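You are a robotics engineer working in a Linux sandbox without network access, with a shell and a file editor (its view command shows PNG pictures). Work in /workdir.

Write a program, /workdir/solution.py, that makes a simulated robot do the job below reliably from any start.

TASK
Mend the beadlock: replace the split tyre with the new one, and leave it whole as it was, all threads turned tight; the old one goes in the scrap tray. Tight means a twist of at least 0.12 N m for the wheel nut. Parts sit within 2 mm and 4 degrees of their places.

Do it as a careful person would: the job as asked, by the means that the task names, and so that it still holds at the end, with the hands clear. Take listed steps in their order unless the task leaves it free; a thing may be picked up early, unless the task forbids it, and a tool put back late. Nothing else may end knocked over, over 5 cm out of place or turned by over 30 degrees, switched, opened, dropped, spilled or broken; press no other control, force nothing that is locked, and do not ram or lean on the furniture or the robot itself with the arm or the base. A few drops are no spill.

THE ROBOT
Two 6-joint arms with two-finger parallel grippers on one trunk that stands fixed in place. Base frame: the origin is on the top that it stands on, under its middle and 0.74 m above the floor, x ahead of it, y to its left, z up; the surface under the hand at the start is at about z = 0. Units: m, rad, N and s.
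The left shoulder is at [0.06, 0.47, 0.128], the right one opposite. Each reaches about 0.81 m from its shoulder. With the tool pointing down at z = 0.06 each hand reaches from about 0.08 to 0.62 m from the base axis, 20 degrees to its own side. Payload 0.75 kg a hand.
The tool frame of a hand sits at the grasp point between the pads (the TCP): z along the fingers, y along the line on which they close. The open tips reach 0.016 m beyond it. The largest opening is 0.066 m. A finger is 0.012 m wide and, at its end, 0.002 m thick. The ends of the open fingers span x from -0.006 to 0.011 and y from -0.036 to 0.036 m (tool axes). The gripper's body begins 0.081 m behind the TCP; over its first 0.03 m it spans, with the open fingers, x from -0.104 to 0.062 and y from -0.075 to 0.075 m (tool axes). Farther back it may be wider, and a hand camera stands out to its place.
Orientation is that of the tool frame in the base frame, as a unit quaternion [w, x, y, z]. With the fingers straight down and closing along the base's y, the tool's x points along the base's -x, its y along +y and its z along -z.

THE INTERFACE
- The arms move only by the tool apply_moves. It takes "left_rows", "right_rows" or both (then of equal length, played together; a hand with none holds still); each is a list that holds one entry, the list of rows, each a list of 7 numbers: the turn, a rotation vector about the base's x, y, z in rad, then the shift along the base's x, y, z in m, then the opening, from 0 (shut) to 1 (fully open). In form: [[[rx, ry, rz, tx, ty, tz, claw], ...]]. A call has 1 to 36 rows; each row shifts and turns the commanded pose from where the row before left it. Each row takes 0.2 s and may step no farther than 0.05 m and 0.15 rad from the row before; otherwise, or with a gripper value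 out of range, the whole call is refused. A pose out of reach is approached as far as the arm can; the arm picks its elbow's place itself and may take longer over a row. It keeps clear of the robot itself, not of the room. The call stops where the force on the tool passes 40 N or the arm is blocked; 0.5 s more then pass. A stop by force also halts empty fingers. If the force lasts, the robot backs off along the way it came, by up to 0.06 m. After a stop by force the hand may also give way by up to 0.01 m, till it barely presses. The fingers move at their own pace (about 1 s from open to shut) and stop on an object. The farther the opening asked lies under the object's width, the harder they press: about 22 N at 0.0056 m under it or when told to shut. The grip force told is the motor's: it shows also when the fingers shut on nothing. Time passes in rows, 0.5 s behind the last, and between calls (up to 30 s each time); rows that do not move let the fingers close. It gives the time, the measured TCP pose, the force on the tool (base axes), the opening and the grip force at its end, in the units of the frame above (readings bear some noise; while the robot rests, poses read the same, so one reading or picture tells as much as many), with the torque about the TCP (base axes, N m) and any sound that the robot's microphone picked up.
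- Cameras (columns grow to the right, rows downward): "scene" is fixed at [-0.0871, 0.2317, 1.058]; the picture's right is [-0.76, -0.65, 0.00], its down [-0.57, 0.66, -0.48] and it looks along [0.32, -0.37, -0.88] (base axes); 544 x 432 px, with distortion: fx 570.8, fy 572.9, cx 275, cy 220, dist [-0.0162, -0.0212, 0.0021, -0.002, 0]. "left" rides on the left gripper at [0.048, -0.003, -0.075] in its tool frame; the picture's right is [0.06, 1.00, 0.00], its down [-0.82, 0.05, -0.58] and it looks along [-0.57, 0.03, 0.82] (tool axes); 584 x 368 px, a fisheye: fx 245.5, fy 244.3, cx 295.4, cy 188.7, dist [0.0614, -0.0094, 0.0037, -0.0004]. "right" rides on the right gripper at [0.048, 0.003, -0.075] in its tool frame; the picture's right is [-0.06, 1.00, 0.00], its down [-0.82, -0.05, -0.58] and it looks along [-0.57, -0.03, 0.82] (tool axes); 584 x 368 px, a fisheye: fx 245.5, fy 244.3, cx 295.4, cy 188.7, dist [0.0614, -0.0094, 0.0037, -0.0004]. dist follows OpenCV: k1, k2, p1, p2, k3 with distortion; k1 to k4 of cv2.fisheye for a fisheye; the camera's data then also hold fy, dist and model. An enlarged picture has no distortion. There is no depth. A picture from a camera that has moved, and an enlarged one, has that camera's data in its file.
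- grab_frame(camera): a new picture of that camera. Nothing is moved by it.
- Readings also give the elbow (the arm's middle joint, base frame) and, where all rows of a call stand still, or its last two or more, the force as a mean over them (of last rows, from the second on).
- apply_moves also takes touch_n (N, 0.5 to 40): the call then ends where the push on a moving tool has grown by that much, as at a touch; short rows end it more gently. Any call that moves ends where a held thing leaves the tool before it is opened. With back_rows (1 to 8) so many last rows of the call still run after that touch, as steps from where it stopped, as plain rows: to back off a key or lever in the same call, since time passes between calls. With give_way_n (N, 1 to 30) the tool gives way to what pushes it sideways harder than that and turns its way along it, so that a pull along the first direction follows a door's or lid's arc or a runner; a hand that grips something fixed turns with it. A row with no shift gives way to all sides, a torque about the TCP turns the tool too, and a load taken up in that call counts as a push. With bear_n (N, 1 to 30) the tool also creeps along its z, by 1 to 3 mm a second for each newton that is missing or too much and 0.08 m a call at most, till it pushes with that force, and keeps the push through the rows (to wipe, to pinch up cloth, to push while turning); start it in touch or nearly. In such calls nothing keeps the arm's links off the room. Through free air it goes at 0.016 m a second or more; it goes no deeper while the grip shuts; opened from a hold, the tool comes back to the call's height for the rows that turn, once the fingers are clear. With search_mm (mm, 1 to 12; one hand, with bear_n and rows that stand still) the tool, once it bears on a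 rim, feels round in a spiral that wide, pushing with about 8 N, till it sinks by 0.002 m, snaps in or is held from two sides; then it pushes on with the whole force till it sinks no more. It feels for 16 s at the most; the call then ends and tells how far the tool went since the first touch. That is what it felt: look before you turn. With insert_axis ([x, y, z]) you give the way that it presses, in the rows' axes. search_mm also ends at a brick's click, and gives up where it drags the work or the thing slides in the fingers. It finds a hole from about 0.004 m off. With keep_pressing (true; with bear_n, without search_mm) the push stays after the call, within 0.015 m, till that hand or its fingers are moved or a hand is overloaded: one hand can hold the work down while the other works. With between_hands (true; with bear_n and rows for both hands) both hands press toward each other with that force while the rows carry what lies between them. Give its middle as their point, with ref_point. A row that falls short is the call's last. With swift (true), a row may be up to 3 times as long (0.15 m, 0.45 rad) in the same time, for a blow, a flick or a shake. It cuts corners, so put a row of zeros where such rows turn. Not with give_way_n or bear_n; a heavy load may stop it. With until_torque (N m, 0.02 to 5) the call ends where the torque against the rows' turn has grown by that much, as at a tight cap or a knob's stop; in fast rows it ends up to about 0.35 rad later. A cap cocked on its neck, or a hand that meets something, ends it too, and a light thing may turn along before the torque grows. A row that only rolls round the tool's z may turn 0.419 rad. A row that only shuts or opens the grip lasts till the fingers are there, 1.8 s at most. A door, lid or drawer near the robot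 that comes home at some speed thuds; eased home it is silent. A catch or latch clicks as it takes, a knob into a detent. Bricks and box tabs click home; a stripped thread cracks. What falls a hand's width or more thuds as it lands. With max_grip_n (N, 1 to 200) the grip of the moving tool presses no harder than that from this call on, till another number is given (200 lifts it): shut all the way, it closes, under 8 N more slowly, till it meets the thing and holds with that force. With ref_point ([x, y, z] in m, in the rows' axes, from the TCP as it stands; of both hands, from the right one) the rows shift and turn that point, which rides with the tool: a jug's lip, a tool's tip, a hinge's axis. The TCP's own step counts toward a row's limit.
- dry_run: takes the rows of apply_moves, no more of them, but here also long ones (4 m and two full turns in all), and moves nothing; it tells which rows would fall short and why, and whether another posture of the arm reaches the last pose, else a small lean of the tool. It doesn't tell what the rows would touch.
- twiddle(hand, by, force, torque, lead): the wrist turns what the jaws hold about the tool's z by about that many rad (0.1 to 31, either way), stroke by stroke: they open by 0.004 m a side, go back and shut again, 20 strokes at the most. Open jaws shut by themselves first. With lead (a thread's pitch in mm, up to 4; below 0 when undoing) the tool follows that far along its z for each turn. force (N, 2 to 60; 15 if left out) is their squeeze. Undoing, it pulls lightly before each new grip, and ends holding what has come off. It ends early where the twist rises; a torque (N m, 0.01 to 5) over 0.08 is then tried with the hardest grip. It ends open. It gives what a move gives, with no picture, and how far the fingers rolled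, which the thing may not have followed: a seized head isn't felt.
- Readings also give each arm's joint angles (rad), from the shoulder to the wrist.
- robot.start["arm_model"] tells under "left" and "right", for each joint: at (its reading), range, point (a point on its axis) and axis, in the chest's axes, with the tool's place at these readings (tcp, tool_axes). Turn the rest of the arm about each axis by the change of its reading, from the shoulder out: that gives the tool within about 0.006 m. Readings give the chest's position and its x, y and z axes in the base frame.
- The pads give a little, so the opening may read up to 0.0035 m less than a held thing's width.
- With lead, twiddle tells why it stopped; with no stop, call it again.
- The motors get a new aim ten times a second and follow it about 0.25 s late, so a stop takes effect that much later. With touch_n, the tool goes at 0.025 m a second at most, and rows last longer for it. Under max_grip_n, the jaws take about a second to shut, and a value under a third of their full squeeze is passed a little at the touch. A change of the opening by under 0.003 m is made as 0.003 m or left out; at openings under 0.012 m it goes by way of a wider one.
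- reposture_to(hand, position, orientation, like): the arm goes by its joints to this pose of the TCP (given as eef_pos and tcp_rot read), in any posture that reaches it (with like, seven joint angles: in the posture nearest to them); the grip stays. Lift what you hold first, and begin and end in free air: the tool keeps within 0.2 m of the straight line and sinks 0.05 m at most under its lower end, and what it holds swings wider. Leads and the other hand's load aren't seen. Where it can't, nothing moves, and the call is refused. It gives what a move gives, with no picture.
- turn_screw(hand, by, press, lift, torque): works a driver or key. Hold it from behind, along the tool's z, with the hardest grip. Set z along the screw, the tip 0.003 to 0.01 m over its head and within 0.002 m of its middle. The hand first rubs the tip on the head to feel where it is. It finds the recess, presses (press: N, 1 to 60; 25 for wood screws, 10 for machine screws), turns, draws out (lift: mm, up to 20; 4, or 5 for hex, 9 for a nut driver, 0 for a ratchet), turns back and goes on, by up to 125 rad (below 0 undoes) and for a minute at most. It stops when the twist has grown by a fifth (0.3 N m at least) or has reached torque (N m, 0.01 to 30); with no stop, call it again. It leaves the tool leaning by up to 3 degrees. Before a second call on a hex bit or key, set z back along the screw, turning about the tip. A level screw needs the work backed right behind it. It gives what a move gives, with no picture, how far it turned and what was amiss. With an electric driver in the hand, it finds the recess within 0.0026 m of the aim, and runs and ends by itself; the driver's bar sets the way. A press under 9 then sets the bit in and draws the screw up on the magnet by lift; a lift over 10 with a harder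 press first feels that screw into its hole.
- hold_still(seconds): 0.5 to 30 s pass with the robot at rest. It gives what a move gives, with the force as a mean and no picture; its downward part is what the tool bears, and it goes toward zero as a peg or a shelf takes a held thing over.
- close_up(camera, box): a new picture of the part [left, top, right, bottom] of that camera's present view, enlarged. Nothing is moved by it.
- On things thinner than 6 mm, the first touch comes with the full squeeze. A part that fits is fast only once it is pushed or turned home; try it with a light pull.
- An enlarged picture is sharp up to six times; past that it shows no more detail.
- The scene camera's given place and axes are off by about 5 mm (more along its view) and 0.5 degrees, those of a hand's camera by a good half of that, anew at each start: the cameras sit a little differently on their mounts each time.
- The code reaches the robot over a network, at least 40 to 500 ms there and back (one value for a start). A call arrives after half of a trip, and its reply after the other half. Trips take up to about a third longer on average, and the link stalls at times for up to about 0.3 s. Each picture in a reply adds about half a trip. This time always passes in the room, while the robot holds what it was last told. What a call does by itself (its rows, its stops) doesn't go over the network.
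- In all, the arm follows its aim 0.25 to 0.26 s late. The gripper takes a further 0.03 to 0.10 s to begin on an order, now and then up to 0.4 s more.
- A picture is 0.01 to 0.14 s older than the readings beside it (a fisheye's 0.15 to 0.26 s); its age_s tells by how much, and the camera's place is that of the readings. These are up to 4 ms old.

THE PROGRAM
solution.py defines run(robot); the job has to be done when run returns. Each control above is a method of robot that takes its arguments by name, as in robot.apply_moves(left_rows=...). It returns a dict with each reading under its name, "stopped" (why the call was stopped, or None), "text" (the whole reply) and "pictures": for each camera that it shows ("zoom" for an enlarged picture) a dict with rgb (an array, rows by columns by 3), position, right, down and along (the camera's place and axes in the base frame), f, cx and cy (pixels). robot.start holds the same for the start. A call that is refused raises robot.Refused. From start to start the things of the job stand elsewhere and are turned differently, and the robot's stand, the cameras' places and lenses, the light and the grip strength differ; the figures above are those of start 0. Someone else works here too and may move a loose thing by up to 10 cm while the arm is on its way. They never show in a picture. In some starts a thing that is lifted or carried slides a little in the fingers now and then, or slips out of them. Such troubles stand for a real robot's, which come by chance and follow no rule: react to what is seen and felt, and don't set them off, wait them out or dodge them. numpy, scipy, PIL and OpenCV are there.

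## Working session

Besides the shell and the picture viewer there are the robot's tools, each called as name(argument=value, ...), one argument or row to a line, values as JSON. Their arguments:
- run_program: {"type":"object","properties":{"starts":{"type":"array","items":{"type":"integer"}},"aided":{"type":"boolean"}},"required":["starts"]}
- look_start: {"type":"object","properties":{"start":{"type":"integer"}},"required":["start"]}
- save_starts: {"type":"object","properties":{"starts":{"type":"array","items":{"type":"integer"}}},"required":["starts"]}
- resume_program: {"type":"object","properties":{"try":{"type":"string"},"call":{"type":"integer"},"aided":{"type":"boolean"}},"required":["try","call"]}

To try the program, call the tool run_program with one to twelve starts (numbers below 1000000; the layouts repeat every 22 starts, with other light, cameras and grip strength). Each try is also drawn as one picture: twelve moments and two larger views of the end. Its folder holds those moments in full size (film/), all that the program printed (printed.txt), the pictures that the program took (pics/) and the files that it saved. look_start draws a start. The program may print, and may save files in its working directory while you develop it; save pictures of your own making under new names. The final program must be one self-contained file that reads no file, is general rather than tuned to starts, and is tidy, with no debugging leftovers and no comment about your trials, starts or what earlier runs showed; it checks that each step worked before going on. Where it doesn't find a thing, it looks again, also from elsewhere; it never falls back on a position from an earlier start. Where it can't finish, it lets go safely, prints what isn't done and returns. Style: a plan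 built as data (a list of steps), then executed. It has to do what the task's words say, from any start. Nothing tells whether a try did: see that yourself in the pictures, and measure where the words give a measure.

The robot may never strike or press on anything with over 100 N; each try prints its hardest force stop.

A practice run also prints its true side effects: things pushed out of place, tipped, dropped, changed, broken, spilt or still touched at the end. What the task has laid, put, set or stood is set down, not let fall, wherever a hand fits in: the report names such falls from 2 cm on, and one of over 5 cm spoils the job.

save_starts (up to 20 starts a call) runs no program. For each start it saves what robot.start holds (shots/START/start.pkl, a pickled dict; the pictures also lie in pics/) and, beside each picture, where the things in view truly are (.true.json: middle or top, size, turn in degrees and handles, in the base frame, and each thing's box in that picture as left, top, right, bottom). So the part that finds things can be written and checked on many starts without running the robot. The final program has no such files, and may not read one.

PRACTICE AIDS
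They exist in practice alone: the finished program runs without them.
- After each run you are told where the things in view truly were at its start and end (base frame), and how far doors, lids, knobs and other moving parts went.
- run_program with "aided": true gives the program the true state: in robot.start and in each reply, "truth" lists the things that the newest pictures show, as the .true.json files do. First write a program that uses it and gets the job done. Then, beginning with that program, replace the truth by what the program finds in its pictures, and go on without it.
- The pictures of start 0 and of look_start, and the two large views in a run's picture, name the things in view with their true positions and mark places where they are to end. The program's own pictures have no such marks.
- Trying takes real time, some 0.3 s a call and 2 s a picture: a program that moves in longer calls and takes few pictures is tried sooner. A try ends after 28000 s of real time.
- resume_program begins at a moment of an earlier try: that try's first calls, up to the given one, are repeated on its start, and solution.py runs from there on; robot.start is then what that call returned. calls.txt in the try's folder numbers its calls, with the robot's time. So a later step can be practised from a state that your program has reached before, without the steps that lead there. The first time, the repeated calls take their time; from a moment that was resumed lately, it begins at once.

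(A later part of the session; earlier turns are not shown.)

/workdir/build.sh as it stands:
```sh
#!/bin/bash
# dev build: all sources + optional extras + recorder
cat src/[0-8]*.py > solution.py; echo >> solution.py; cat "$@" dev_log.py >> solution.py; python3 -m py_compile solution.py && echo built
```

```bash
cd /workdir && cat src/70_job.py
```

```text
# ---------------------------------------------------------------- the job

HOVER, TRAVEL, OVER_LEAFLET, VANTAGE = 0.075, 0.145, 0.21, 0.30
VANTAGE_POINTS = [(0.14, -0.2, 0), (0.22, -0.05, 0), (0.28, -0.28, 0), (0.32, -0.38, 2.9),
                  (0.28, -0.15, 2.9), (0.28, -0.1, -1.4), (0.33, -0.42, -0.7)]
CALIBRATION_VIEWS = [((0, 0, 0.2), 0), ((0, 0, 0.16), -1.4), ((-0.05, 0.06, 0.16), 0), ((-0.05, -0.06, 0.16), 0),
                     ((0, 0, 0.16), 1.4), ((0, 0, 0.15), 3.0), ((0, 0, 0.14), 0)]
PRESS = 2.5 * MM
PITCH, WRIST_END = 1.25 * MM, 2.6
TIGHT, WANTED_TWIST = 0.12, 0.18
FACE_DRAG = 3.5 * DEG  # the nut takes the face round this far as it tightens

# How far a thing may be from where it is expected: mm along and degrees about x, y and z; and mm to search.
LYING = (6, 6, 3, 1, 1, 5), 12 * MM
IN_HAND = (3, 1, 3, 1, 4, 1), 7 * MM
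UPRIGHT = (1.5, 1.5, 4, 0.5, 0.5, 1), 6 * MM


class Setback(Exception):
    """A step has gone wrong in a way that another go may mend."""


def require(condition, trouble):
    if not condition:
        raise Setback(trouble)


class Job:
    """The steps of the work, and what is known of the things: their `places`, and the `held` part's `grasp`."""

    def __init__(self, robot):
        self.arm = Arm(robot)
        self.eye = Eye(robot, self.arm)
        self.table = Table()
        self.shoulder = self.arm.chain.points[0] * (1, 1, 0)
        self.places = {POST: frame(), ARM_FOOT: frame(self.shoulder)}
        self.picture = self.held = self.grasp = None
        self.spokes_found = self.spokes_held = None

    # ------------------------------------------------------------ where things are

    def pose_of(self, thing):
        return self.arm.pose @ self.grasp if thing is self.held else self.places[thing]

    def spot_of(self, thing):
        return self.pose_of(thing)[:3, 3]

    def on_axis(self, height):
        return self.spot_of(STAND) + UP * height

    def off_axis(self, spot):
        return norm((spot - self.spot_of(STAND))[:2])

    def mounted(self, thing):
        return self.off_axis(self.spot_of(thing)) < 3 * MM

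    def seated(self, part):
        return norm(self.spot_of(part) - self.on_axis(part.seat)) < 2.2 * MM and lean(self.pose_of(part)) < 3 * DEG

    def bodies(self, besides=None):
        """The things that may hide others, with their poses."""
        return [(thing, self.pose_of(thing)) for thing in self.places if thing not in (besides, POST, ARM_FOOT)]

    # ------------------------------------------------------------ moving

    def go(self, *targets, **options):
        stopped = self.arm.move(*targets, **options)
        require(not stopped, stopped)

    def rise(self, height, speed=0.06):
        here = self.arm.pose
        if here[2, 3] < height - 2 * MM:
            self.go(shifted(here, UP * (height - here[2, 3])), speed=speed)

    def travel(self, target):
        """Up, across and down, over the stand and clear of the leaflet."""
        here = self.arm.pose
        step = offset(here, target)
        if norm(step[:2]) < 8 * MM and norm(step[3:]) < 0.2:
            return self.go(target)
        level, surround = max(TRAVEL, here[2, 3], target[2, 3]), self.table.surround()
        across = [moved(shifted(here, UP * (level - here[2, 3])), step * share * (1, 1, 0, 1, 1, 1))
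                  for share in np.linspace(0, 1, 7)]
        if min(clearance(pose, OPEN_WIDTH, surround) for pose in across) < 10 * MM:
            level = max(level, OVER_LEAFLET)
        return self.go(*(shifted(pose, UP * (level - pose[2, 3])) for pose in (here, target)), target)

    def bearing(self, spot):
        """The arm's direction to a spot; the last joint then stands at this less the hand's yaw."""
        return np.arctan2(*(spot - self.shoulder)[1::-1])

    def obstacles(self, part):
        """Points on all that the hand has to keep off while it handles the part."""
        clouds = [apply(pose, thing.cloud()) for thing, pose in self.places.items() if thing is not part]
        return np.concatenate(clouds + [self.table.surround()])

    def heading(self, spot, part):
        """The yaw, nearest to straight ahead, at which the hand has room to take the part there; and that room."""
        cloud = self.obstacles(part)
        cloud = cloud[norm(cloud[:, :2] - spot[:2]) > 32 * MM]
        yaws = [yaw for yaw in np.arange(-11, 13) * 15 * DEG if abs(wrap(self.bearing(spot) - yaw)) < 2.8]
        rooms = [clearance(part.grasping(spot, yaw), part.opening, cloud) for yaw in yaws]
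        return max(zip(yaws, rooms), key=lambda entry: min(entry[1], 14 * MM) - 2 * MM * abs(entry[0]))

    def hover_level(self, spot):
        return TRAVEL if self.off_axis(spot) < 75 * MM else HOVER

    def bringing(self, spot, yaw):
        """The hand's pose that stands the held part on the spot."""
        tool = frame(spot, (0, 0, yaw)) @ inverse(self.grasp)
        if lean(tool) < 2 * DEG:
            tool = hand_down((0, 0, 0), yaw)
        return shifted(tool, spot - apply(tool, self.grasp[:3, 3]))

    # ------------------------------------------------------------ looking

    def see(self, thing, doubt, reach):
        """Fit a thing about its known pose in an enlarged picture; keeps the pose if it fits, and tells so."""
        over_stand = self.off_axis(self.spot_of(thing)) < 30 * MM
        shown = [thing, STAND] if over_stand else [thing]
        self.picture = self.eye.zoom(np.concatenate([apply(self.pose_of(t), t.cloud()) for t in shown]), 8 + 1500 * reach)
        if over_stand:
            self.eye.take_fix(self.picture, self.places[STAND], self.bodies(STAND))
        fit = fit_shape(self.picture, thing, self.pose_of(thing), doubt, reach, self.bodies(thing))
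        if fit:
            self.places[thing] = fit.pose
            if thing is self.held:
                self.grasp = inverse(self.arm.pose) @ fit.pose
        return bool(fit)

    def map_table(self):
        """A wide picture, put into the table's map; and the bodies that hide the table in it."""
        picture = self.eye.frame()
        bodies = [(WHOLE_WHEEL if thing is STAND else thing, pose) for thing, pose in self.bodies()
                  if thing in (STAND, self.held)]
        self.table.update(picture, bodies)
        self.arm.wall = self.table.wall
        return picture, bodies

    def search(self, thing, near=None):
        """Go from one vantage point to the next, and yield every likely pose of the thing."""
        points = VANTAGE_POINTS
        if near is not None:
            points = sorted(points, key=lambda point: norm(near[:2, 3] - point[:2]) + abs(point[2]))
        for x, y, yaw in points:
            self.travel(hand_down((x, y, VANTAGE), yaw))
            picture, bodies = self.map_table()
            yield from (pose for _, pose in self.table.candidates(picture, thing, bodies))

    def locate(self, thing):
        """Hover over the thing and measure it: at its last place, or wherever it has got to."""
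        last = self.places.get(thing)
        for guess in chain([] if last is None else [last], self.search(thing, last)):
            spot = guess[:3, 3]
            yaw, room = self.heading(spot, self.held or thing)
            if room > 2 * MM or thing is TRAY:
                self.places[thing] = frame(spot, (0, 0, turn_of(guess)))
                self.travel(hand_down((*spot[:2], TRAVEL if thing is TRAY else self.hover_level(spot)), yaw))
                if self.see(thing, *(UPRIGHT if self.mounted(thing) else LYING)):
                    return yaw
            self.places.pop(thing, None)
        raise Setback(f"the {thing.name} isn't to be seen")

    def look_round(self, spot):
        """Enlarged pictures of what lies about a spot, from every side that has room for the hand."""
        pictures, cloud = [], self.obstacles(None)
        for wrist in np.linspace(-2.6, 2.6, 6):
            pose = hand_down((*spot[:2], TRAVEL), self.bearing(spot) - wrist) @ frame((0.5 * (TRAVEL - spot[2]), 0, 0))
            if clearance(pose, OPEN_WIDTH, cloud) > 10 * MM and norm(pose[:2, 3] - self.shoulder[:2]) > 0.16:
                self.travel(pose)
                pictures.append(self.eye.zoom(spot + around(8) * 60 * MM))
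        return pictures

    def check_hold(self):
        """See how the held part lies in the fingers."""
        require(self.arm.width > self.held.width - 5 * MM, f"the {self.held.name} has slipped out")
        require(self.see(self.held, *IN_HAND), f"the {self.held.name} isn't in the fingers as it was taken")

    # ------------------------------------------------------------ handling

    def shut_on(self, part):
        require(abs(self.arm.grip(0) - part.width) < 2.5 * MM, f"the fingers missed the {part.name}")

    def take_up(self, part):
        """Count the part between the shut fingers as held, and lift it."""
        tool, spot = self.arm.pose, self.spot_of(part)
        self.held, self.grasp = part, inverse(tool) @ frame(spot, (0, 0, yaw_of(tool)))
        self.grasp[1, 3] = 0
        self.rise(self.hover_level(spot), speed=0.04)

    def gripping(self, part, yaw):
        """The hand's pose for taking the part."""
        return part.grasping(self.on_axis(part.seat) if self.seated(part) else self.spot_of(part), yaw)

    def fetch(self, part):
        """Take the part from wherever it lies, and lift it."""
        if self.held is not part:
            self.arm.grip(part.opening)
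            yaw = self.locate(part)
            if part is NUT and self.mounted(NUT):
                return self.unscrew()
            if part is FACE:
                spokes = spoke_angle(self.picture, self.places[FACE], self.bodies(FACE))
                self.spokes_found = spokes if self.spokes_found is None else self.spokes_found
                self.spokes_held = spokes - yaw
            target = self.gripping(part, yaw)
            self.go(shifted(target, UP * (self.arm.pose[2, 3] - target[2, 3])), shifted(target, UP * MM), speed=0.06)
            for _ in range(3):
                self.arm.settle(self.gripping(part, yaw), 0.6 * MM, 3)
                require(self.see(part, *UPRIGHT), f"the {part.name} isn't between the fingers")
                if norm(offset(self.arm.pose, self.gripping(part, yaw))[:3]) < 1.1 * MM:
                    break
            self.shut_on(part)
            self.take_up(part)
        return self.check_hold()

    def let_go(self, spot):
        """Open the fingers round the part that now stands on the spot, and draw them up and off it."""
        part, self.held = self.held, None
        self.places[part] = frame(spot)
        self.arm.grip(part.opening)
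        self.rise(self.hover_level(spot))

    def set_down(self, spot, yaw):
        self.check_hold()
        self.go(self.bringing(spot + UP * 8 * MM, yaw), speed=0.06)
        self.go(self.bringing(spot - UP * PRESS, yaw), speed=0.02, learn=False)
        self.let_go(spot)

    def free_spot(self):
        """A bare spot for the held part: roomy for it and for the hand, within easy reach and near the stand."""
        part, cloud = self.held, self.obstacles(self.held)
        spots, room = Table.CELLS[::5, ::5].reshape(-1, 3), self.table.room()[::5, ::5].ravel()
        for thing, pose in self.places.items():
            if thing is not part:
                room = np.minimum(room, norm(spots[:, :2] - pose[:2, 3]) - thing.radius)
        reach = norm(spots - self.shoulder)
        cost = norm(spots - self.spot_of(STAND)) + 4 * np.maximum(65 * MM - room, 0) + 2 * np.maximum(0.27 - reach, 0)
        cost[(room < part.radius + 12 * MM) | (reach < 0.17) | (reach > 0.56)] = np.inf
        for index in np.flatnonzero(np.isfinite(cost)):
            gap = clearance(part.grasping(spots[index], 0), part.opening, cloud)
            cost[index] += 12 * max(28 * MM - gap, 0) if gap > 8 * MM else np.inf
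        require(np.isfinite(cost).any(), "no bare spot on the table")
        return spots[cost.argmin()]

    def park(self):
        """Stand the held part on a spot of the table that is still bare when the hand gets there."""
        for _ in range(4):
            spot = self.free_spot()
            self.travel(hand_down((*spot[:2], HOVER), 0))
            self.map_table()
            if self.table.room()[Table.cell_at(spot)] > self.held.radius + 8 * MM:
                return self.set_down(spot, 0)
        raise Setback("no spot on the table stays bare")

    # ------------------------------------------------------------ the nut's thread

    def nut_height(self):
        require(self.see(NUT, *UPRIGHT) and self.off_axis(self.spot_of(NUT)) < 5 * MM, "the nut isn't on the stud")
        return self.spot_of(NUT)[2]

    def take_nut(self, wrist):
        """Wind the open hand back to that wrist angle and grip the nut on the stud; returns the nut's height."""
        arm = self.arm
        arm.grip(NUT.opening)
        require(not arm.roll(wrist - arm.aim[5]), "the hand met something")
        for _ in range(3):
            height = self.nut_height()
            tips = height + (-2 * MM if height < NUT.seat + 3 * MM else NUT.tips)
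            target = hand_down(self.on_axis(tips) + TIPS, yaw_of(arm.pose))
            if norm(offset(arm.pose, target)[:3]) < 10 * MM:
                break
            self.go(target, speed=0.05)
        arm.settle(target, 0.5 * MM, 4)
        self.shut_on(NUT)
        return height

    def turn_nut(self, turn):
        """Turn the gripped nut along its thread; returns the twist that the wrist reads."""
        stopped = self.arm.roll(turn, -turn / (2 * np.pi) * PITCH)
        require(not stopped, stopped)
        return self.arm.reply["right_ft_torque"][2]

    def over_nut(self, wrist):
        spot = self.on_axis(TRAVEL)
        self.travel(hand_down(spot, self.bearing(spot) - wrist))

    # ------------------------------------------------------------ the steps

    def calibrate(self):
        """Find the stand, and calibrate the arm and the camera on it."""
        self.travel(hand_down((*VANTAGE_POINTS[0][:2], VANTAGE), 0))
        self.eye.learn_wood()
        self.eye.sight_fingers()
        for stand in self.search(STAND):
            fits = 0
            for shift, yaw in CALIBRATION_VIEWS:
                self.go(hand_down(stand[:3, 3] + shift, yaw))
                if not fits:
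                    self.eye.sight_fingers()
                    stand = next((pose for _, pose in self.table.candidates(self.eye.frame(), STAND)), stand)
                picture = self.eye.zoom(apply(stand, WHOLE_WHEEL.cloud()), 20)
                fit = fit_shape(picture, WHOLE_WHEEL, stand, (15, 15, 15, 4, 4, 6), 15 * MM if fits < 3 else 8 * MM)
                if fit:
                    stand, fits = self.eye.sight_stand(picture, fit.pose), fits + 1
                elif not fits:
                    break
            if fits >= 5:
                self.places[STAND] = stand
                self.places.update({part: frame(self.on_axis(part.seat)) for part in (OLD_TYRE, RING, FACE, NUT)})
                return
        raise Setback("the tyre stand isn't to be seen")

    def survey(self):
        """Map the table with the calibrated camera, and note where the new tyre and the tray lie."""
        self.table, found = Table(), {NEW_TYRE: [], TRAY: []}
        for count, (x, y, yaw) in enumerate(VANTAGE_POINTS):
            if count < 4 or not all(found.values()):
                self.travel(hand_down((x, y, VANTAGE), yaw))
                picture, bodies = self.map_table()
                for thing in found:
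                    found[thing] += self.table.candidates(picture, thing, bodies)
        for thing in found:
            require(found[thing], f"the {thing.name} isn't to be seen")
            self.places[thing] = min(found[thing], key=itemgetter(0))[1]

    def unscrew(self):
        """Turn the nut up the stud, stroke by stroke, till it comes along when the hand lifts."""
        if not self.held and NUT in self.places and self.mounted(NUT):
            self.over_nut(WRIST_END)
            for _ in range(16):
                height = self.take_nut(WRIST_END)
                self.turn_nut(-2 * WRIST_END)
                if height > NUT.seat + 5.5 * MM:
                    height = self.nut_height()
                    self.rise(self.arm.pose[2, 3] + 5 * MM, speed=0.02)
                    if self.nut_height() > height + 2.5 * MM:
                        self.take_up(NUT)
                        break
            require(self.held, "the wheel nut doesn't come off")
        return self.fetch(NUT)

    def set_aside(self, part):
        self.fetch(part)
        self.park()
        self.locate(part)

    def scrap(self, part):
        """Stand the part in the middle of the tray."""
        self.fetch(part)
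        self.locate(TRAY)
        spot = self.spot_of(TRAY) * (1, 1, 0) + UP * Tray.FLOOR
        yaw = self.heading(spot, part)[0]
        self.travel(hand_down((*spot[:2], HOVER + TRAY.height), yaw))
        self.set_down(spot, yaw)
        self.locate(part)
        inside = apply(inverse(self.places[TRAY]), self.spot_of(part))
        require((np.abs(inside[:2]) < TRAY.size / 2 - part.radius).all(), f"the {part.name} isn't in the tray")

    def start_on(self, part, yaw):
        """Line the held part up just over the drum or the stud, and work it on a little; tells if it went on."""
        over, inside = self.on_axis(part.entry + 3 * MM), self.on_axis(part.entry - 4.5 * MM)
        self.go(self.bringing(over, yaw), speed=0.04)
        for _ in range(3):
            self.arm.settle(self.bringing(over, yaw), 0.4 * MM, 3)
            self.check_hold()
            if self.off_axis(self.spot_of(part)) < part.play:
                break
        self.go(self.bringing(inside, yaw), speed=0.02, learn=False)
        for wriggles in range(4):
            if wriggles:
                stopped = self.arm.wriggle(self.bringing(inside - (self.spot_of(part) - inside) * (0.5, 0.5, 0), yaw))
                require(not stopped, stopped)
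            self.check_hold()
            if self.spot_of(part)[2] < inside[2] + 1.9 * MM:
                return True
        return False

    def mount(self, part):
        """Put the part on the drum or the stud; the nut comes to rest on the thread's start."""
        self.fetch(part)
        yaw = self.heading(self.on_axis(part.seat), part)[0]
        if part is FACE:
            yaw += wrap(self.spokes_found + FACE_DRAG - self.spokes_held - yaw, 60 * DEG)
        self.travel(self.bringing(self.on_axis(STAND.height + 14 * MM), yaw))
        self.check_hold()
        require(any(self.start_on(part, yaw) for _ in range(4)), f"the {part.name} doesn't go on")
        rest = self.on_axis(part.entry - 4 * MM if part is NUT else part.seat)
        self.go(self.bringing(rest - UP * PRESS, yaw), speed=0.02, learn=False)
        self.let_go(rest)
        self.locate(part)
        require(norm(self.spot_of(part) - rest) < 2.2 * MM, f"the {part.name} isn't on its seat")

    def tighten(self):
        """Run the nut down, then turn it in short steps till the twist stands well over the least asked."""
        self.over_nut(-WRIST_END)
        idle, twist, pushes = [], 0.0, 0
        for _ in range(24):
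            if self.take_nut(-WRIST_END) > NUT.seat + 1.6 * MM:
                idle += [self.turn_nut(WRIST_END / 2) for _ in range(4)]
                continue
            twists, twist = [], 0.0
            while self.arm.aim[5] < WRIST_END and twist < WANTED_TWIST and sum(t > 0.08 for t in twists) < 7:
                twists.append(self.turn_nut(0.25) - np.median(idle or [0.04]))
                twist = sum(twists[-3:]) / 3
            pushes += twist > 0.08
            if twist >= WANTED_TWIST or pushes >= 5:
                break
        self.arm.grip(NUT.opening)
        self.rise(TRAVEL)
        require(abs(self.nut_height() - NUT.seat) < 1.5 * MM, "the wheel nut isn't down on the face")
        require(twist > TIGHT + 0.015, "the wheel nut isn't tight")

    def put_away(self):
        """Stand what is still held on the table, without looking at it."""
        if self.held:
            spot = self.free_spot()
            self.travel(hand_down((*spot[:2], HOVER), 0))
            self.go(self.bringing(spot - UP * PRESS, 0), speed=0.03, learn=False)
            self.let_go(spot)

    def withdraw(self):
        self.travel(hand_down((*VANTAGE_POINTS[0][:2], VANTAGE), 0))

    def recover(self):
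        """After a setback: keep what is still in the fingers, else open them; and come up."""
        if self.held and self.arm.width < self.held.width - 5 * MM:
            self.places[self.held], self.held = frame((*self.arm.pose[:2, 3], 0)), None
        if not self.held:
            self.arm.grip(min(OPEN_WIDTH, self.arm.width + 18 * MM))
        self.arm.move(shifted(self.arm.pose, UP * max(0.0, TRAVEL - self.arm.pose[2, 3])), speed=0.05)


PLAN = [
    ("find the stand", Job.calibrate),
    ("find the new tyre and the tray", Job.survey),
    ("unscrew the wheel nut", Job.unscrew),
    ("set the nut aside", Job.set_aside, NUT),
    ("set the face aside", Job.set_aside, FACE),
    ("set the bead ring aside", Job.set_aside, RING),
    ("put the split tyre in the scrap tray", Job.scrap, OLD_TYRE),
    ("put on the new tyre", Job.mount, NEW_TYRE),
    ("put on the bead ring", Job.mount, RING),
    ("put on the face", Job.mount, FACE),
    ("put on the nut", Job.mount, NUT),
    ("turn the nut tight", Job.tighten),
]
CLOSING = [
    ("put away what is held", Job.put_away),
    ("take the hand clear", Job.withdraw),
]
GOES = 5


def attempt(job, title, step, *things):
    """Run a step till it has worked, a few times at the most."""
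    for _ in range(GOES):
        try:
            step(job, *things)
            return True
        except (Setback, job.arm.robot.Refused) as trouble:
            print(f"{title}: {trouble}")
            job.recover()
    return False


def run(robot):
    job = Job(robot)
    left = list(PLAN)
    while left and attempt(job, *left[0]):
        left.pop(0)
    for step in CLOSING:
        attempt(job, *step)
    print("Not done: " + "; ".join(title for title, *_ in left) if left else "The beadlock is mended.")
```

```bash
cd /workdir && cat dev_log.py core.py dev_resume.py devview.py mapview.py exp_i.py ed.py show.py; ls runs | tail -30; nproc
```

```text
# ---- development only: record every call
import pickle as _pickle, time as _time, sys as _sys, traceback as _tb, copy as _copy
np.set_printoptions(precision=4, suppress=True, linewidth=220)
class Recorder:
    def __init__(s, robot):
        s._r = robot; s.start = robot.start; s.Refused = robot.Refused; s.log = [('start', {}, robot.start)]; s.last_truth = robot.start.get('truth'); s.t = robot.start['time']; s.calls = 0
    def __getattr__(s, name):
        fn = getattr(s._r, name)
        def call(**kw):
            r = fn(**kw); s.calls += 1; s.t = r.get('time', s.t); s.last_truth = r.get('truth', s.last_truth)
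            k = dict(r)
            if k.get('pictures'): k['pictures'] = {n: dict(p, rgb=cv2.imencode('.png', p['rgb'])[1]) for n, p in k['pictures'].items()}
            s.log.append((name, kw, k))
            if r.get('stopped'): print('   !! call', s.calls, 'stopped:', r['stopped'])
            if r.get('sound'): print('   !! call', s.calls, 'sound:', r['sound'])
            return r
        return call
    def note(s, tag, **kw): s.log.append(('note', dict(tag=tag, **kw), {}))
    def save(s): _pickle.dump(s.log, open('log.pkl', 'wb'))
    def truth(s, name):
        for th in s.last_truth or []:
            if th['name'].endswith(name) and 'centre' in th: return th
    def n(s): return s.calls
_THINGS = lambda: {t.name: t for t in (NUT, FACE, RING, NEW_TYRE, OLD_TYRE, STAND, TRAY, POST, ARM_FOOT)}
def _state(job):
    a, e = job.arm, job.eye
    d = {k: v for k, v in job.__dict__.items() if k not in ('arm', 'eye', 'table', 'picture', 'places', 'held')}
    return _copy.deepcopy(dict(job=d, places={t.name: p for t, p in job.places.items()}, held=job.held and job.held.name, table=job.table.__dict__,
        arm={k: v for k, v in a.__dict__.items() if k not in ('robot', 'chain', 'reply')}, eye={k: v for k, v in e.__dict__.items() if k not in ('robot', 'arm', 'wide')}))
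def _spy(rec):
    g = globals(); adopt, fit0, attempt0, turn0 = Eye.adopt, fit_shape, attempt, Job.turn_nut
    def adopt1(self, data):
        p = adopt(self, data); rec.note('pic', n=rec.calls, pose=p.pose, tool=p.tool, width=p.width, cast=p.cast, joints=p.joints); rec.last_stand = None; return p
    def fit1(picture, thing, guess, doubt, reach, bodies=(), start=None):
        f = fit0(picture, thing, guess, doubt, reach, bodies, start)
        name = 'whole' if thing is WHOLE_WHEEL else thing.name
        rec.note('fit', n=rec.calls, pose=picture.pose, tool=picture.tool, thing=name, guess=guess, doubt=doubt, reach=reach, bodies=[(t.name, p) for t, p in bodies], fit=f.pose, count=f.count, share=f.share)
        if thing is STAND: rec.last_stand = f; rec.stand = guess; return f
        line = '  %4d %-10s n%3d %.2f at %s d%s tilt %.1f' % (rec.calls, name[:10], f.count, f.share, (f.pose[:3, 3] / MM).round(1), (offset(guess, f.pose)[:3] / MM).round(1), lean(f.pose) / DEG)
        if picture.tool is not None: line += ' hand %s w%.1f' % (((inverse(picture.tool) @ f.pose)[:3, 3] / MM).round(1), picture.width / MM)
        s = rec.last_stand
        if s is not None: line += ' | fix %.2f rel %s' % (s.share, ((f.pose[:3, 3] - rec.stand[:3, 3]) / MM).round(1))
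        t = rec.truth(name)
        if t: line += ' | true %s y%s t%s' % ((np.array(t['centre']) / MM - (0, 0, thing.height / 2 / MM)).round(0), t.get('yaw'), t.get('tilt'))
        print('  ' + ' '.join(line.split()).replace('[ ', '[').replace(' ]', ']')); return f
    def attempt1(job, title, *a):
        print('==', title, 'call', rec.calls, 't %.0f' % rec.t); rec.note('step', title=title, n=rec.calls, state=_state(job)); return attempt0(job, title, *a)
    def turn1(self, turn):
        t = turn0(self, turn); print('       turn %.2f q6 %.2f lag %.4f T %.2f w %.1f F %s' % (turn, self.arm.q[5], self.arm.aim[5] - self.arm.q[5], t, self.arm.width / MM, self.arm.reply['right_force'])); return t
    Eye.adopt, g['fit_shape'], g['attempt'], Job.turn_nut = adopt1, fit1, attempt1, turn1
def _resume(rec):
    now = rec.start; rec.start = SAVED['start']; rec.note('origin', start=SAVED['start']); st = SAVED['state']; init = Job.__init__
    def init1(job, robot):
        init(job, robot); T = _THINGS(); job.__dict__.update(st['job']); job.places = {T[n]: p for n, p in st['places'].items()}; job.held = T.get(st['held'])
        job.table.__dict__.update(st['table']); job.arm.__dict__.update(st['arm']); job.eye.__dict__.update(st['eye'])
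    Job.__init__ = init1; rec.calls = SAVED['n']
    PLAN[:] = PLAN[[p[0] for p in PLAN].index(SAVED['title']):]
_run = globals().get('experiment', run)
def run(robot):
    rec = Recorder(robot); out = _sys.stdout; f = open('out.txt', 'w', buffering=1); _sys.stdout = f; _spy(rec)
    if 'SAVED' in globals(): _resume(rec)
    t0 = _time.process_time()
    try: _run(rec)
    except Exception: _tb.print_exc(file=f); _tb.print_exc(file=out)
    finally:
        print('cpu %.0f s' % (_time.process_time() - t0)); _sys.stdout = out; f.close(); rec.save()
        print('\n'.join(l.rstrip()[:160] for l in open('out.txt') if not l.startswith(('  ', '==')) or l.startswith('   !!')))
import glob, pickle
for _f in sorted(glob.glob('/workdir/src/[0-8]*.py')): exec(compile(open(_f).read(),_f,'exec'))
np.set_printoptions(precision=4, suppress=True, linewidth=220)
def load(run):
    log=pickle.load(open(f'/workdir/runs/{run}/log.pkl','rb'))
    return log
def unpack(p):
    return p if p['rgb'].ndim==3 else dict(p,rgb=cv2.imdecode(p['rgb'],1))
THINGS={t.name:t for t in (NUT,FACE,RING,NEW_TYRE,OLD_TYRE,STAND,TRAY,POST,ARM_FOOT)}; THINGS['whole']=WHOLE_WHEEL
def pictures(run,only=None):
    """{call: picture} with .fits, .truth, .step"""
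    out={}; last=None; step=''
    for name,kw,r in load(run):
        if name in('close_up','grab_frame'): last=(name,list(r['pictures'].values())[0],r.get('truth'))
        if name!='note': continue
        if kw['tag']=='step': step=kw['title']
        if kw['tag']=='pic' and (only is None or only(kw['n'],step)):
            p=Picture(unpack(last[1])); p.kind=last[0]; p.truth=last[2]; p.fits=[]; p.step=step; p.n=kw['n']; out[kw['n']]=p
            for k in ('pose','tool','width','cast','joints'): setattr(p,k,kw[k])
        if kw['tag']=='fit' and kw['n'] in out:
            out[kw['n']].fits.append(dict(kw,thing=THINGS.get(kw['thing']) or Fingers(out[kw['n']].width),bodies=[(THINGS[n],q) for n,q in kw['bodies']]))
    return out
class Fake:
    def __init__(s,start): s.start=start
# python3 dev_resume.py RUN "step title" > tmp/saved.py : the job's state at the start of that step, for resume_program
import sys, pickle, base64, zlib
log=pickle.load(open(f'/workdir/runs/{sys.argv[1]}/log.pkl','rb'))
best=[kw for name,kw,r in log if name=='note' and kw['tag']=='step' and sys.argv[2] in kw['title']][0]
start=log[0][2]
o=[kw for nm,kw,r in log if nm=='note' and kw['tag']=='origin']
if o: start=o[0]['start']
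start=dict(start); start['pictures']={'right':dict(start['pictures']['right'],rgb=start['pictures']['right']['rgb']*0)}
blob=base64.b85encode(zlib.compress(pickle.dumps(dict(start=start,**best))))
print('import pickle as _p, base64 as _b, zlib as _z\nSAVED=_p.loads(_z.decompress(_b.b85decode(%r)))'%blob)
print('resume at call',best['n'],best['title'],file=sys.stderr)
from core import *
from PIL import Image
def draw(pic,thing,pose,bodies=(),im=None,scale=1):
    if im is None:
        im=np.ascontiguousarray(pic.rgb.copy())
        if scale!=1: im=cv2.resize(im,None,fx=scale,fy=scale,interpolation=cv2.INTER_CUBIC)
    eye=apply(inverse(pose),pic.pose[:3,3])
    for e in thing.edges(eye):
        P=apply(pose,e.points); keep=pic.in_sight(P,bodies)&~thing.hides(pose,P,pic.pose[:3,3],-0.5*MM)
        if not keep.any(): continue
        pts,px,n=find_edges(pic,e,keep,pose,3)
        for p,q in zip(e.points[keep],pic.project(P[keep])):
            ok=len(pts) and np.abs(pts-p).sum(1).min()<1e-9
            cv2.circle(im,tuple(np.round((q+0.5)*scale-0.5).astype(int).tolist()),2,(0,255,0) if ok else (255,0,255),-1)
    return im
def sheet(ims,cols,out='/workdir/tmp/a.png',maxw=2000,labels=None):
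    w=max(i.shape[1] for i in ims); h=max(i.shape[0] for i in ims); rows=(len(ims)+cols-1)//cols
    W=np.zeros((h*rows,w*cols,3),np.uint8)
    for k,i in enumerate(ims):
        i=np.ascontiguousarray(i.copy())
        if labels: cv2.putText(i,str(labels[k]),(4,24),cv2.FONT_HERSHEY_SIMPLEX,0.8,(0,255,255),2)
        W[(k//cols)*h:(k//cols)*h+i.shape[0],(k%cols)*w:(k%cols)*w+i.shape[1]]=i
    if W.shape[1]>maxw: W=cv2.resize(W,(maxw,int(W.shape[0]*maxw/W.shape[1])),interpolation=cv2.INTER_AREA)
    Image.fromarray(W).save(out)
# python3 mapview.py "step" RUN...
from devview import *
import sys
def job_at(run,title):
    log=load(run); st=[kw for nm,kw,r in log if nm=='note' and kw['tag']=='step' and title in kw['title']][0]['state']
    start=log[0][2]; o=[kw for nm,kw,r in log if nm=='note' and kw['tag']=='origin']
    job=Job(Fake(o[0]['start'] if o else start)); job.__dict__.update(st['job']); job.places={THINGS[n]:p for n,p in st['places'].items()}; job.held=THINGS.get(st['held'])
    job.table.__dict__.update(st['table']); job.arm.__dict__.update(st['arm']); job.eye.__dict__.update(st['eye']); return job
def px(p): return tuple(((np.array(p[:2])-Table.CELLS[0,0,:2])/Table.CELL).round().astype(int).tolist())
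def mapim(job):
    im=np.zeros((*job.table.bare.shape,3),np.uint8); im[job.table.bare]=(150,120,70); room=job.table.room(); im[room>42*MM]=(90,170,70)
    for r,x in enumerate(job.table.leaflet_foot):
        if np.isfinite(x): im[r,int((x+0.02)/0.002)]=(255,0,255)
    for t,p in job.places.items(): cv2.circle(im,px(p[:3,3]),int(t.radius/Table.CELL),(255,255,255),1)
    return im
if __name__=='__main__':
    sheet([cv2.resize(mapim(job_at(r,sys.argv[1]))[::-1],None,fx=1.2,fy=1.2) for r in sys.argv[2:]],6,labels=[r.split('start')[1] for r in sys.argv[2:]])
def experiment(robot):
    job=Job(robot); job.table=Table(); rng=np.random.default_rng(SEED); arm=job.arm
    def report(part):
        for x,y,yaw in VANTAGE_POINTS:
            job.travel(hand_down((x,y,VANTAGE),yaw)); job.map_table(); t=robot.truth(part.name)
            if t: return t
    def throw(job,part):
        job.fetch(part); spot=job.free_spot(); way=around(12)[rng.integers(12)]
        end=job.on_axis(0)+way*rng.uniform(0.005,0.035)
        job.travel(hand_down(end+UP*TRAVEL,0)); arm.grip(part.width+0.006); job.held=None; job.places.pop(part); arm.grip(OPEN_WIDTH)
        t=report(part); print('R',part.name,t and ((np.array(t['centre'])-job.on_axis(0))/MM).round(),t and t['tilt'])
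        if t:
            attempt(job,'look '+part.name,lambda j:j.look_round(np.array(t['centre'])+rng.normal(size=3)*0.006))
    for x,y,yaw in VANTAGE_POINTS[:4]: job.travel(hand_down((x,y,VANTAGE),yaw)); job.map_table()
    for k in rng.permutation(4): attempt(job,'throw',throw,(NUT,FACE,RING,NEW_TYRE)[k])
    attempt(job,'end',lambda j:None)
def edit(f,*pairs):
    f='/workdir/src/'+f; s=open(f).read()
    for a,b in pairs:
        if isinstance(a,tuple): a=s[s.index(a[0]):s.index(a[1],s.index(a[0]))]
        assert s.count(a)==1,(f,a,s.count(a)); s=s.replace(a,b)
    open(f,'w').write(s)
# python3 show.py RUN cols call call ...   (a-b for ranges; prefix 'r' for raw)
from devview import *
import sys
want=[]; raw='raw' in sys.argv
for a in sys.argv[3:]:
    if a=='raw': continue
    lo,_,hi=a.partition('-'); want+=range(int(lo),int(hi or lo)+1)
ps=pictures(sys.argv[1],lambda n,s:n in want); ims=[]
for n,p in ps.items():
    im=np.ascontiguousarray(p.rgb.copy())
    if not raw:
        for f in p.fits: p.pose,p.tool=f['pose'],f['tool']; im=draw(p,f['thing'],f['fit'],f['bodies'],im)
    ims.append(im)
sheet(ims,int(sys.argv[2]),labels=list(ps))
020_start1
020_start12
020_start14
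020_start17
020_start18
020_start20
020_start4
020_start8
021_start8
022_start1
022_start12
022_start14
022_start18
022_start20
022_start4
023_start10
023_start11
023_start15
023_start16
023_start18
023_start19
023_start2
023_start20
023_start3
023_start6
023_start7
023_start9
024_start15
025_start11
026_start11
2
```

```bash
cd /workdir && ./build.sh
```

```text
built
```

run_program(
  starts=[2,3,0,21,13,5],
  aided=true,
)

```text
start 2: the program ran to its end; ended at 801 s after 403 calls; force stops 0; side effects: none; picture: runs/027_start2/film.png
truly, at the start (base frame, m): new tyre middle [0.293, -0.037, 0.013], turned -173.0 degrees; bead ring middle [0.347, -0.15, 0.069], turned -90.0 degrees; spoked wheel face middle [0.347, -0.15, 0.08], turned -90.0 degrees; wheel nut middle [0.347, -0.15, 0.094], turned -90.0 degrees; split tyre middle [0.347, -0.15, 0.052], turned -90.0 degrees; scrap tray top [0.345, -0.325, 0.004], turned -121.0 degrees; scrap tray middle [0.345, -0.325, 0.015], turned -121.0 degrees; white plug middle [0.339, 0.429, 0.005], turned -90.0 degrees; wiring chart middle [0.606, 0.48, 0.133], turned -90.0 degrees; blue plug middle [0.339, 0.371, 0.006], turned -90.0 degrees; blue plug middle [0.339, 0.319, 0.006], turned -90.0 degrees; blue lead middle [0.242, 0.345, 0.003]; red plug middle [0.339, 0.261, 0.006], turned -90.0 degrees; wheel leaflet middle [0.59, -0.204, 0.133], turned -101.0 degrees; red plug middle [0.339, 0.209, 0.006], turned -90.0 degrees; red lead middle [0.242, 0.235, 0.003]
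truly, at the end (base frame, m): new tyre middle [0.348, -0.15, 0.052], turned -174.0 degrees; bead ring middle [0.348, -0.15, 0.069], turned -92.0 degrees; spoked wheel face middle [0.347, -0.15, 0.08], turned -90.0 degrees; wheel nut middle [0.347, -0.15, 0.094], turned 177.0 degrees; split tyre middle [0.344, -0.325, 0.017], turned -90.0 degrees; scrap tray top [0.345, -0.325, 0.004], turned -121.0 degrees; white plug middle [0.339, 0.429, 0.005], turned -90.0 degrees; wiring chart middle [0.606, 0.48, 0.133], turned -90.0 degrees; blue plug middle [0.339, 0.371, 0.006], turned -90.0 degrees; blue plug middle [0.339, 0.319, 0.006], turned -90.0 degrees; blue lead middle [0.242, 0.345, 0.003]; red plug middle [0.339, 0.261, 0.006], turned -90.0 degrees; red plug middle [0.339, 0.209, 0.006], turned -90.0 degrees; red lead middle [0.242, 0.235, 0.003]; scrap tray middle [0.345, -0.325, 0.015], turned -121.0 degrees
The beadlock is mended.
cpu 14 s

start 3: the program ran to its end; ended at 837 s after 439 calls; force stops 0; side effects: none; picture: runs/027_start3/film.png
truly, at the start (base frame, m): new tyre middle [0.396, -0.335, 0.013], turned -3.0 degrees; bead ring middle [0.347, -0.15, 0.069], turned -90.0 degrees; spoked wheel face middle [0.347, -0.15, 0.08], turned -90.0 degrees; wheel nut middle [0.347, -0.15, 0.094], turned -90.0 degrees; split tyre middle [0.347, -0.15, 0.052], turned -90.0 degrees; scrap tray top [0.253, -0.02, 0.004], turned -74.0 degrees; wiring chart middle [0.606, 0.48, 0.133], turned -90.0 degrees; white plug middle [0.339, 0.429, 0.005], turned -90.0 degrees; blue plug middle [0.339, 0.371, 0.006], turned -90.0 degrees; blue plug middle [0.339, 0.319, 0.006], turned -90.0 degrees; blue lead middle [0.242, 0.345,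 0.003]; red plug middle [0.339, 0.261, 0.006], turned -90.0 degrees; wheel leaflet middle [0.581, -0.168, 0.133], turned -89.0 degrees; red plug middle [0.339, 0.209, 0.006], turned -90.0 degrees; red lead middle [0.242, 0.235, 0.003]; scrap tray middle [0.253, -0.02, 0.015], turned -74.0 degrees
truly, at the end (base frame, m): new tyre middle [0.348, -0.15, 0.052], turned -2.0 degrees; bead ring middle [0.347, -0.149, 0.069], turned -92.0 degrees; spoked wheel face middle [0.348, -0.15, 0.08], turned -90.0 degrees; wheel nut middle [0.347, -0.15, 0.094], turned -145.0 degrees; split tyre middle [0.253, -0.019, 0.017], turned -90.0 degrees; scrap tray top [0.253, -0.02, 0.004], turned -74.0 degrees; wiring chart middle [0.606, 0.48, 0.133], turned -90.0 degrees; white plug middle [0.339, 0.429, 0.005], turned -90.0 degrees; blue plug middle [0.339, 0.371, 0.006], turned -90.0 degrees; blue plug middle [0.339, 0.319, 0.006], turned -90.0 degrees; blue lead middle [0.242, 0.345, 0.003]; scrap tray middle [0.253, -0.02, 0.015], turned -74.0 degrees; red plug middle [0.339, 0.261, 0.006], turned -90.0 degrees; red plug middle [0.339, 0.209, 0.006], turned -90.0 degrees; red lead middle [0.242, 0.235, 0.003]
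put on the bead ring: the bead ring isn't between the fingers
The beadlock is mended.
cpu 15 s

start 0: the program ran to its end; ended at 885 s after 419 calls; force stops 0; side effects: none; picture: runs/027_start0/film.png
truly, at the start (base frame, m): new tyre middle [0.179, -0.24, 0.013], turned -150.0 degrees; bead ring middle [0.347, -0.15, 0.069], turned -90.0 degrees; spoked wheel face middle [0.347, -0.15, 0.08], turned -90.0 degrees; wheel nut middle [0.347, -0.15, 0.094], turned -90.0 degrees; split tyre middle [0.347, -0.15, 0.052], turned -90.0 degrees; scrap tray top [0.226, -0.016, 0.004], turned -92.0 degrees; white plug middle [0.339, 0.429, 0.005], turned -90.0 degrees; blue plug middle [0.339, 0.371, 0.006], turned -90.0 degrees; blue lead middle [0.242, 0.345, 0.003]; blue plug middle [0.339, 0.319, 0.006], turned -90.0 degrees; wiring chart middle [0.606, 0.48, 0.133], turned -90.0 degrees; red plug middle [0.339, 0.261, 0.006], turned -90.0 degrees; red lead middle [0.242, 0.235, 0.003]; red plug middle [0.339, 0.209, 0.006], turned -90.0 degrees; wheel leaflet middle [0.602, -0.112, 0.133], turned -92.0 degrees; scrap tray middle [0.226, -0.016, 0.015], turned -92.0 degrees
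truly, at the end (base frame, m): new tyre middle [0.348, -0.149, 0.052], turned -151.0 degrees; bead ring middle [0.348, -0.15, 0.069], turned -88.0 degrees; spoked wheel face middle [0.347, -0.15, 0.08], turned -90.0 degrees; wheel nut middle [0.347, -0.15, 0.094], turned 170.0 degrees; split tyre middle [0.226, -0.015, 0.017], turned -90.0 degrees; scrap tray top [0.226, -0.016, 0.004], turned -92.0 degrees; white plug middle [0.339, 0.429, 0.005], turned -90.0 degrees; blue plug middle [0.339, 0.371, 0.006], turned -90.0 degrees; blue lead middle [0.242, 0.345, 0.003]; scrap tray middle [0.226, -0.016, 0.015], turned -92.0 degrees; blue plug middle [0.339, 0.319, 0.006], turned -90.0 degrees; wiring chart middle [0.606, 0.48, 0.133], turned -90.0 degrees; red plug middle [0.339, 0.261, 0.006], turned -90.0 degrees; red lead middle [0.242, 0.235, 0.003]; red plug middle [0.339, 0.209, 0.006], turned -90.0 degrees
The beadlock is mended.
cpu 14 s

start 21: the program ran to its end; ended at 979 s after 415 calls; force stops 0; side effects: none; picture: runs/027_start21/film.png
truly, at the start (base frame, m): new tyre middle [0.248, -0.364, 0.013], turned 105.0 degrees; bead ring middle [0.247, -0.25, 0.069], turned -90.0 degrees; spoked wheel face middle [0.247, -0.25, 0.08], turned -90.0 degrees; wheel nut middle [0.247, -0.25, 0.094], turned -90.0 degrees; split tyre middle [0.247, -0.25, 0.052], turned -90.0 degrees; scrap tray top [0.133, -0.101, 0.004], turned -72.0 degrees; wiring chart middle [0.506, 0.38, 0.133], turned -90.0 degrees; wheel leaflet middle [0.495, -0.307, 0.133], turned -88.0 degrees; white plug middle [0.239, 0.329, 0.005], turned -90.0 degrees; blue plug middle [0.239, 0.271, 0.006], turned -90.0 degrees; blue plug middle [0.239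, 0.219, 0.006], turned -90.0 degrees; scrap tray middle [0.133, -0.101, 0.015], turned -72.0 degrees; blue lead middle [0.142, 0.245, 0.003]; red plug middle [0.239, 0.161, 0.006], turned -90.0 degrees
truly, at the end (base frame, m): new tyre middle [0.248, -0.25, 0.052], turned 104.0 degrees; bead ring middle [0.248, -0.249, 0.069], turned -92.0 degrees; spoked wheel face middle [0.248, -0.25, 0.08], turned -91.0 degrees; wheel nut middle [0.247, -0.25, 0.094], turned -149.0 degrees; split tyre middle [0.134, -0.1, 0.017], turned -105.0 degrees; scrap tray top [0.133, -0.101, 0.004], turned -72.0 degrees; wiring chart middle [0.506, 0.38, 0.133], turned -90.0 degrees; scrap tray middle [0.133, -0.101, 0.015], turned -72.0 degrees; white plug middle [0.239, 0.329, 0.005], turned -90.0 degrees; blue plug middle [0.239, 0.271, 0.006], turned -90.0 degrees; blue plug middle [0.239, 0.219, 0.006], turned -90.0 degrees; wheel leaflet middle [0.495, -0.307, 0.133], turned -88.0 degrees; red plug middle [0.239, 0.109, 0.006], turned -90.0 degrees; blue lead middle [0.142, 0.245, 0.003]; red plug middle [0.239, 0.161, 0.006], turned -90.0 degrees; red lead middle [0.142, 0.135, 0.003]
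The beadlock is mended.
cpu 15 s

start 13: the program ran to its end; ended at 821 s after 429 calls; force stops 0; side effects: none; picture: runs/027_start13/film.png
truly, at the start (base frame, m): new tyre middle [0.333, -0.334, 0.013], turned -164.0 degrees; bead ring middle [0.347, -0.2, 0.069], turned -90.0 degrees; spoked wheel face middle [0.347, -0.2, 0.08], turned -90.0 degrees; wheel nut middle [0.347, -0.2, 0.094], turned -90.0 degrees; split tyre middle [0.347, -0.2, 0.052], turned -90.0 degrees; scrap tray top [0.339, -0.039, 0.004], turned -96.0 degrees; white plug middle [0.339, 0.379, 0.005], turned -90.0 degrees; blue plug middle [0.339, 0.321, 0.006], turned -90.0 degrees; blue lead middle [0.242, 0.295, 0.003]; blue plug middle [0.339, 0.269, 0.006], turned -90.0 degrees; wiring chart middle [0.606, 0.43, 0.133], turned -90.0 degrees; red plug middle [0.339, 0.211, 0.006], turned -90.0 degrees; red lead middle [0.242, 0.185, 0.003]; red plug middle [0.339, 0.159, 0.006], turned -90.0 degrees
truly, at the end (base frame, m): new tyre middle [0.348, -0.2, 0.052], turned -164.0 degrees; bead ring middle [0.347, -0.199, 0.069], turned -91.0 degrees; spoked wheel face middle [0.348, -0.2, 0.08], turned -89.0 degrees; wheel nut middle [0.347, -0.2, 0.094], turned -107.0 degrees; split tyre middle [0.338, -0.036, 0.017], turned -89.0 degrees; scrap tray top [0.339, -0.039, 0.004], turned -96.0 degrees; white plug middle [0.339, 0.379, 0.005], turned -90.0 degrees; blue plug middle [0.339, 0.321, 0.006], turned -90.0 degrees; blue lead middle [0.242, 0.295, 0.003]; blue plug middle [0.339, 0.269, 0.006], turned -90.0 degrees; wiring chart middle [0.606, 0.43, 0.133], turned -90.0 degrees; scrap tray middle [0.339, -0.039, 0.015], turned -96.0 degrees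; red plug middle [0.339, 0.211, 0.006], turned -90.0 degrees; red lead middle [0.242, 0.185, 0.003]; red plug middle [0.339, 0.159, 0.006], turned -90.0 degrees
The beadlock is mended.
cpu 15 s

start 5: the program ran to its end; ended at 753 s after 408 calls; force stops 0; side effects: none; picture: runs/027_start5/film.png
truly, at the start (base frame, m): new tyre middle [0.315, -0.347, 0.013], turned 38.0 degrees; bead ring middle [0.247, -0.2, 0.069], turned -90.0 degrees; spoked wheel face middle [0.247, -0.2, 0.08], turned -90.0 degrees; wheel nut middle [0.247, -0.2, 0.094], turned -90.0 degrees; split tyre middle [0.247, -0.2, 0.052], turned -90.0 degrees; scrap tray top [0.311, -0.06, 0.004], turned -119.0 degrees; wiring chart middle [0.506, 0.43, 0.133], turned -90.0 degrees; wheel leaflet middle [0.513, -0.249, 0.133], turned -88.0 degrees; white plug middle [0.239, 0.379, 0.005], turned -90.0 degrees; blue plug middle [0.239, 0.321, 0.006], turned -90.0 degrees; blue plug middle [0.239, 0.269, 0.006], turned -90.0 degrees; red plug middle [0.239, 0.211, 0.006], turned -90.0 degrees; blue lead middle [0.142, 0.295, 0.003]; scrap tray middle [0.311, -0.06, 0.015], turned -119.0 degrees
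truly, at the end (base frame, m): new tyre middle [0.247, -0.199, 0.052], turned 37.0 degrees; bead ring middle [0.248, -0.199, 0.069], turned -92.0 degrees; spoked wheel face middle [0.247, -0.199, 0.08], turned -90.0 degrees; wheel nut middle [0.247, -0.2, 0.094], turned -169.0 degrees; split tyre middle [0.312, -0.06, 0.017], turned -105.0 degrees; scrap tray top [0.311, -0.06, 0.004], turned -119.0 degrees; wiring chart middle [0.506, 0.43, 0.133], turned -90.0 degrees; white plug middle [0.239, 0.379, 0.005], turned -90.0 degrees; blue plug middle [0.239, 0.321, 0.006], turned -90.0 degrees; scrap tray middle [0.311, -0.06, 0.015], turned -119.0 degrees; blue plug middle [0.239, 0.269, 0.006], turned -90.0 degrees; red plug middle [0.239, 0.211, 0.006], turned -90.0 degrees; blue lead middle [0.142, 0.295, 0.003]; wheel leaflet middle [0.513, -0.249, 0.133], turned -88.0 degrees
The beadlock is mended.
cpu 14 s
```

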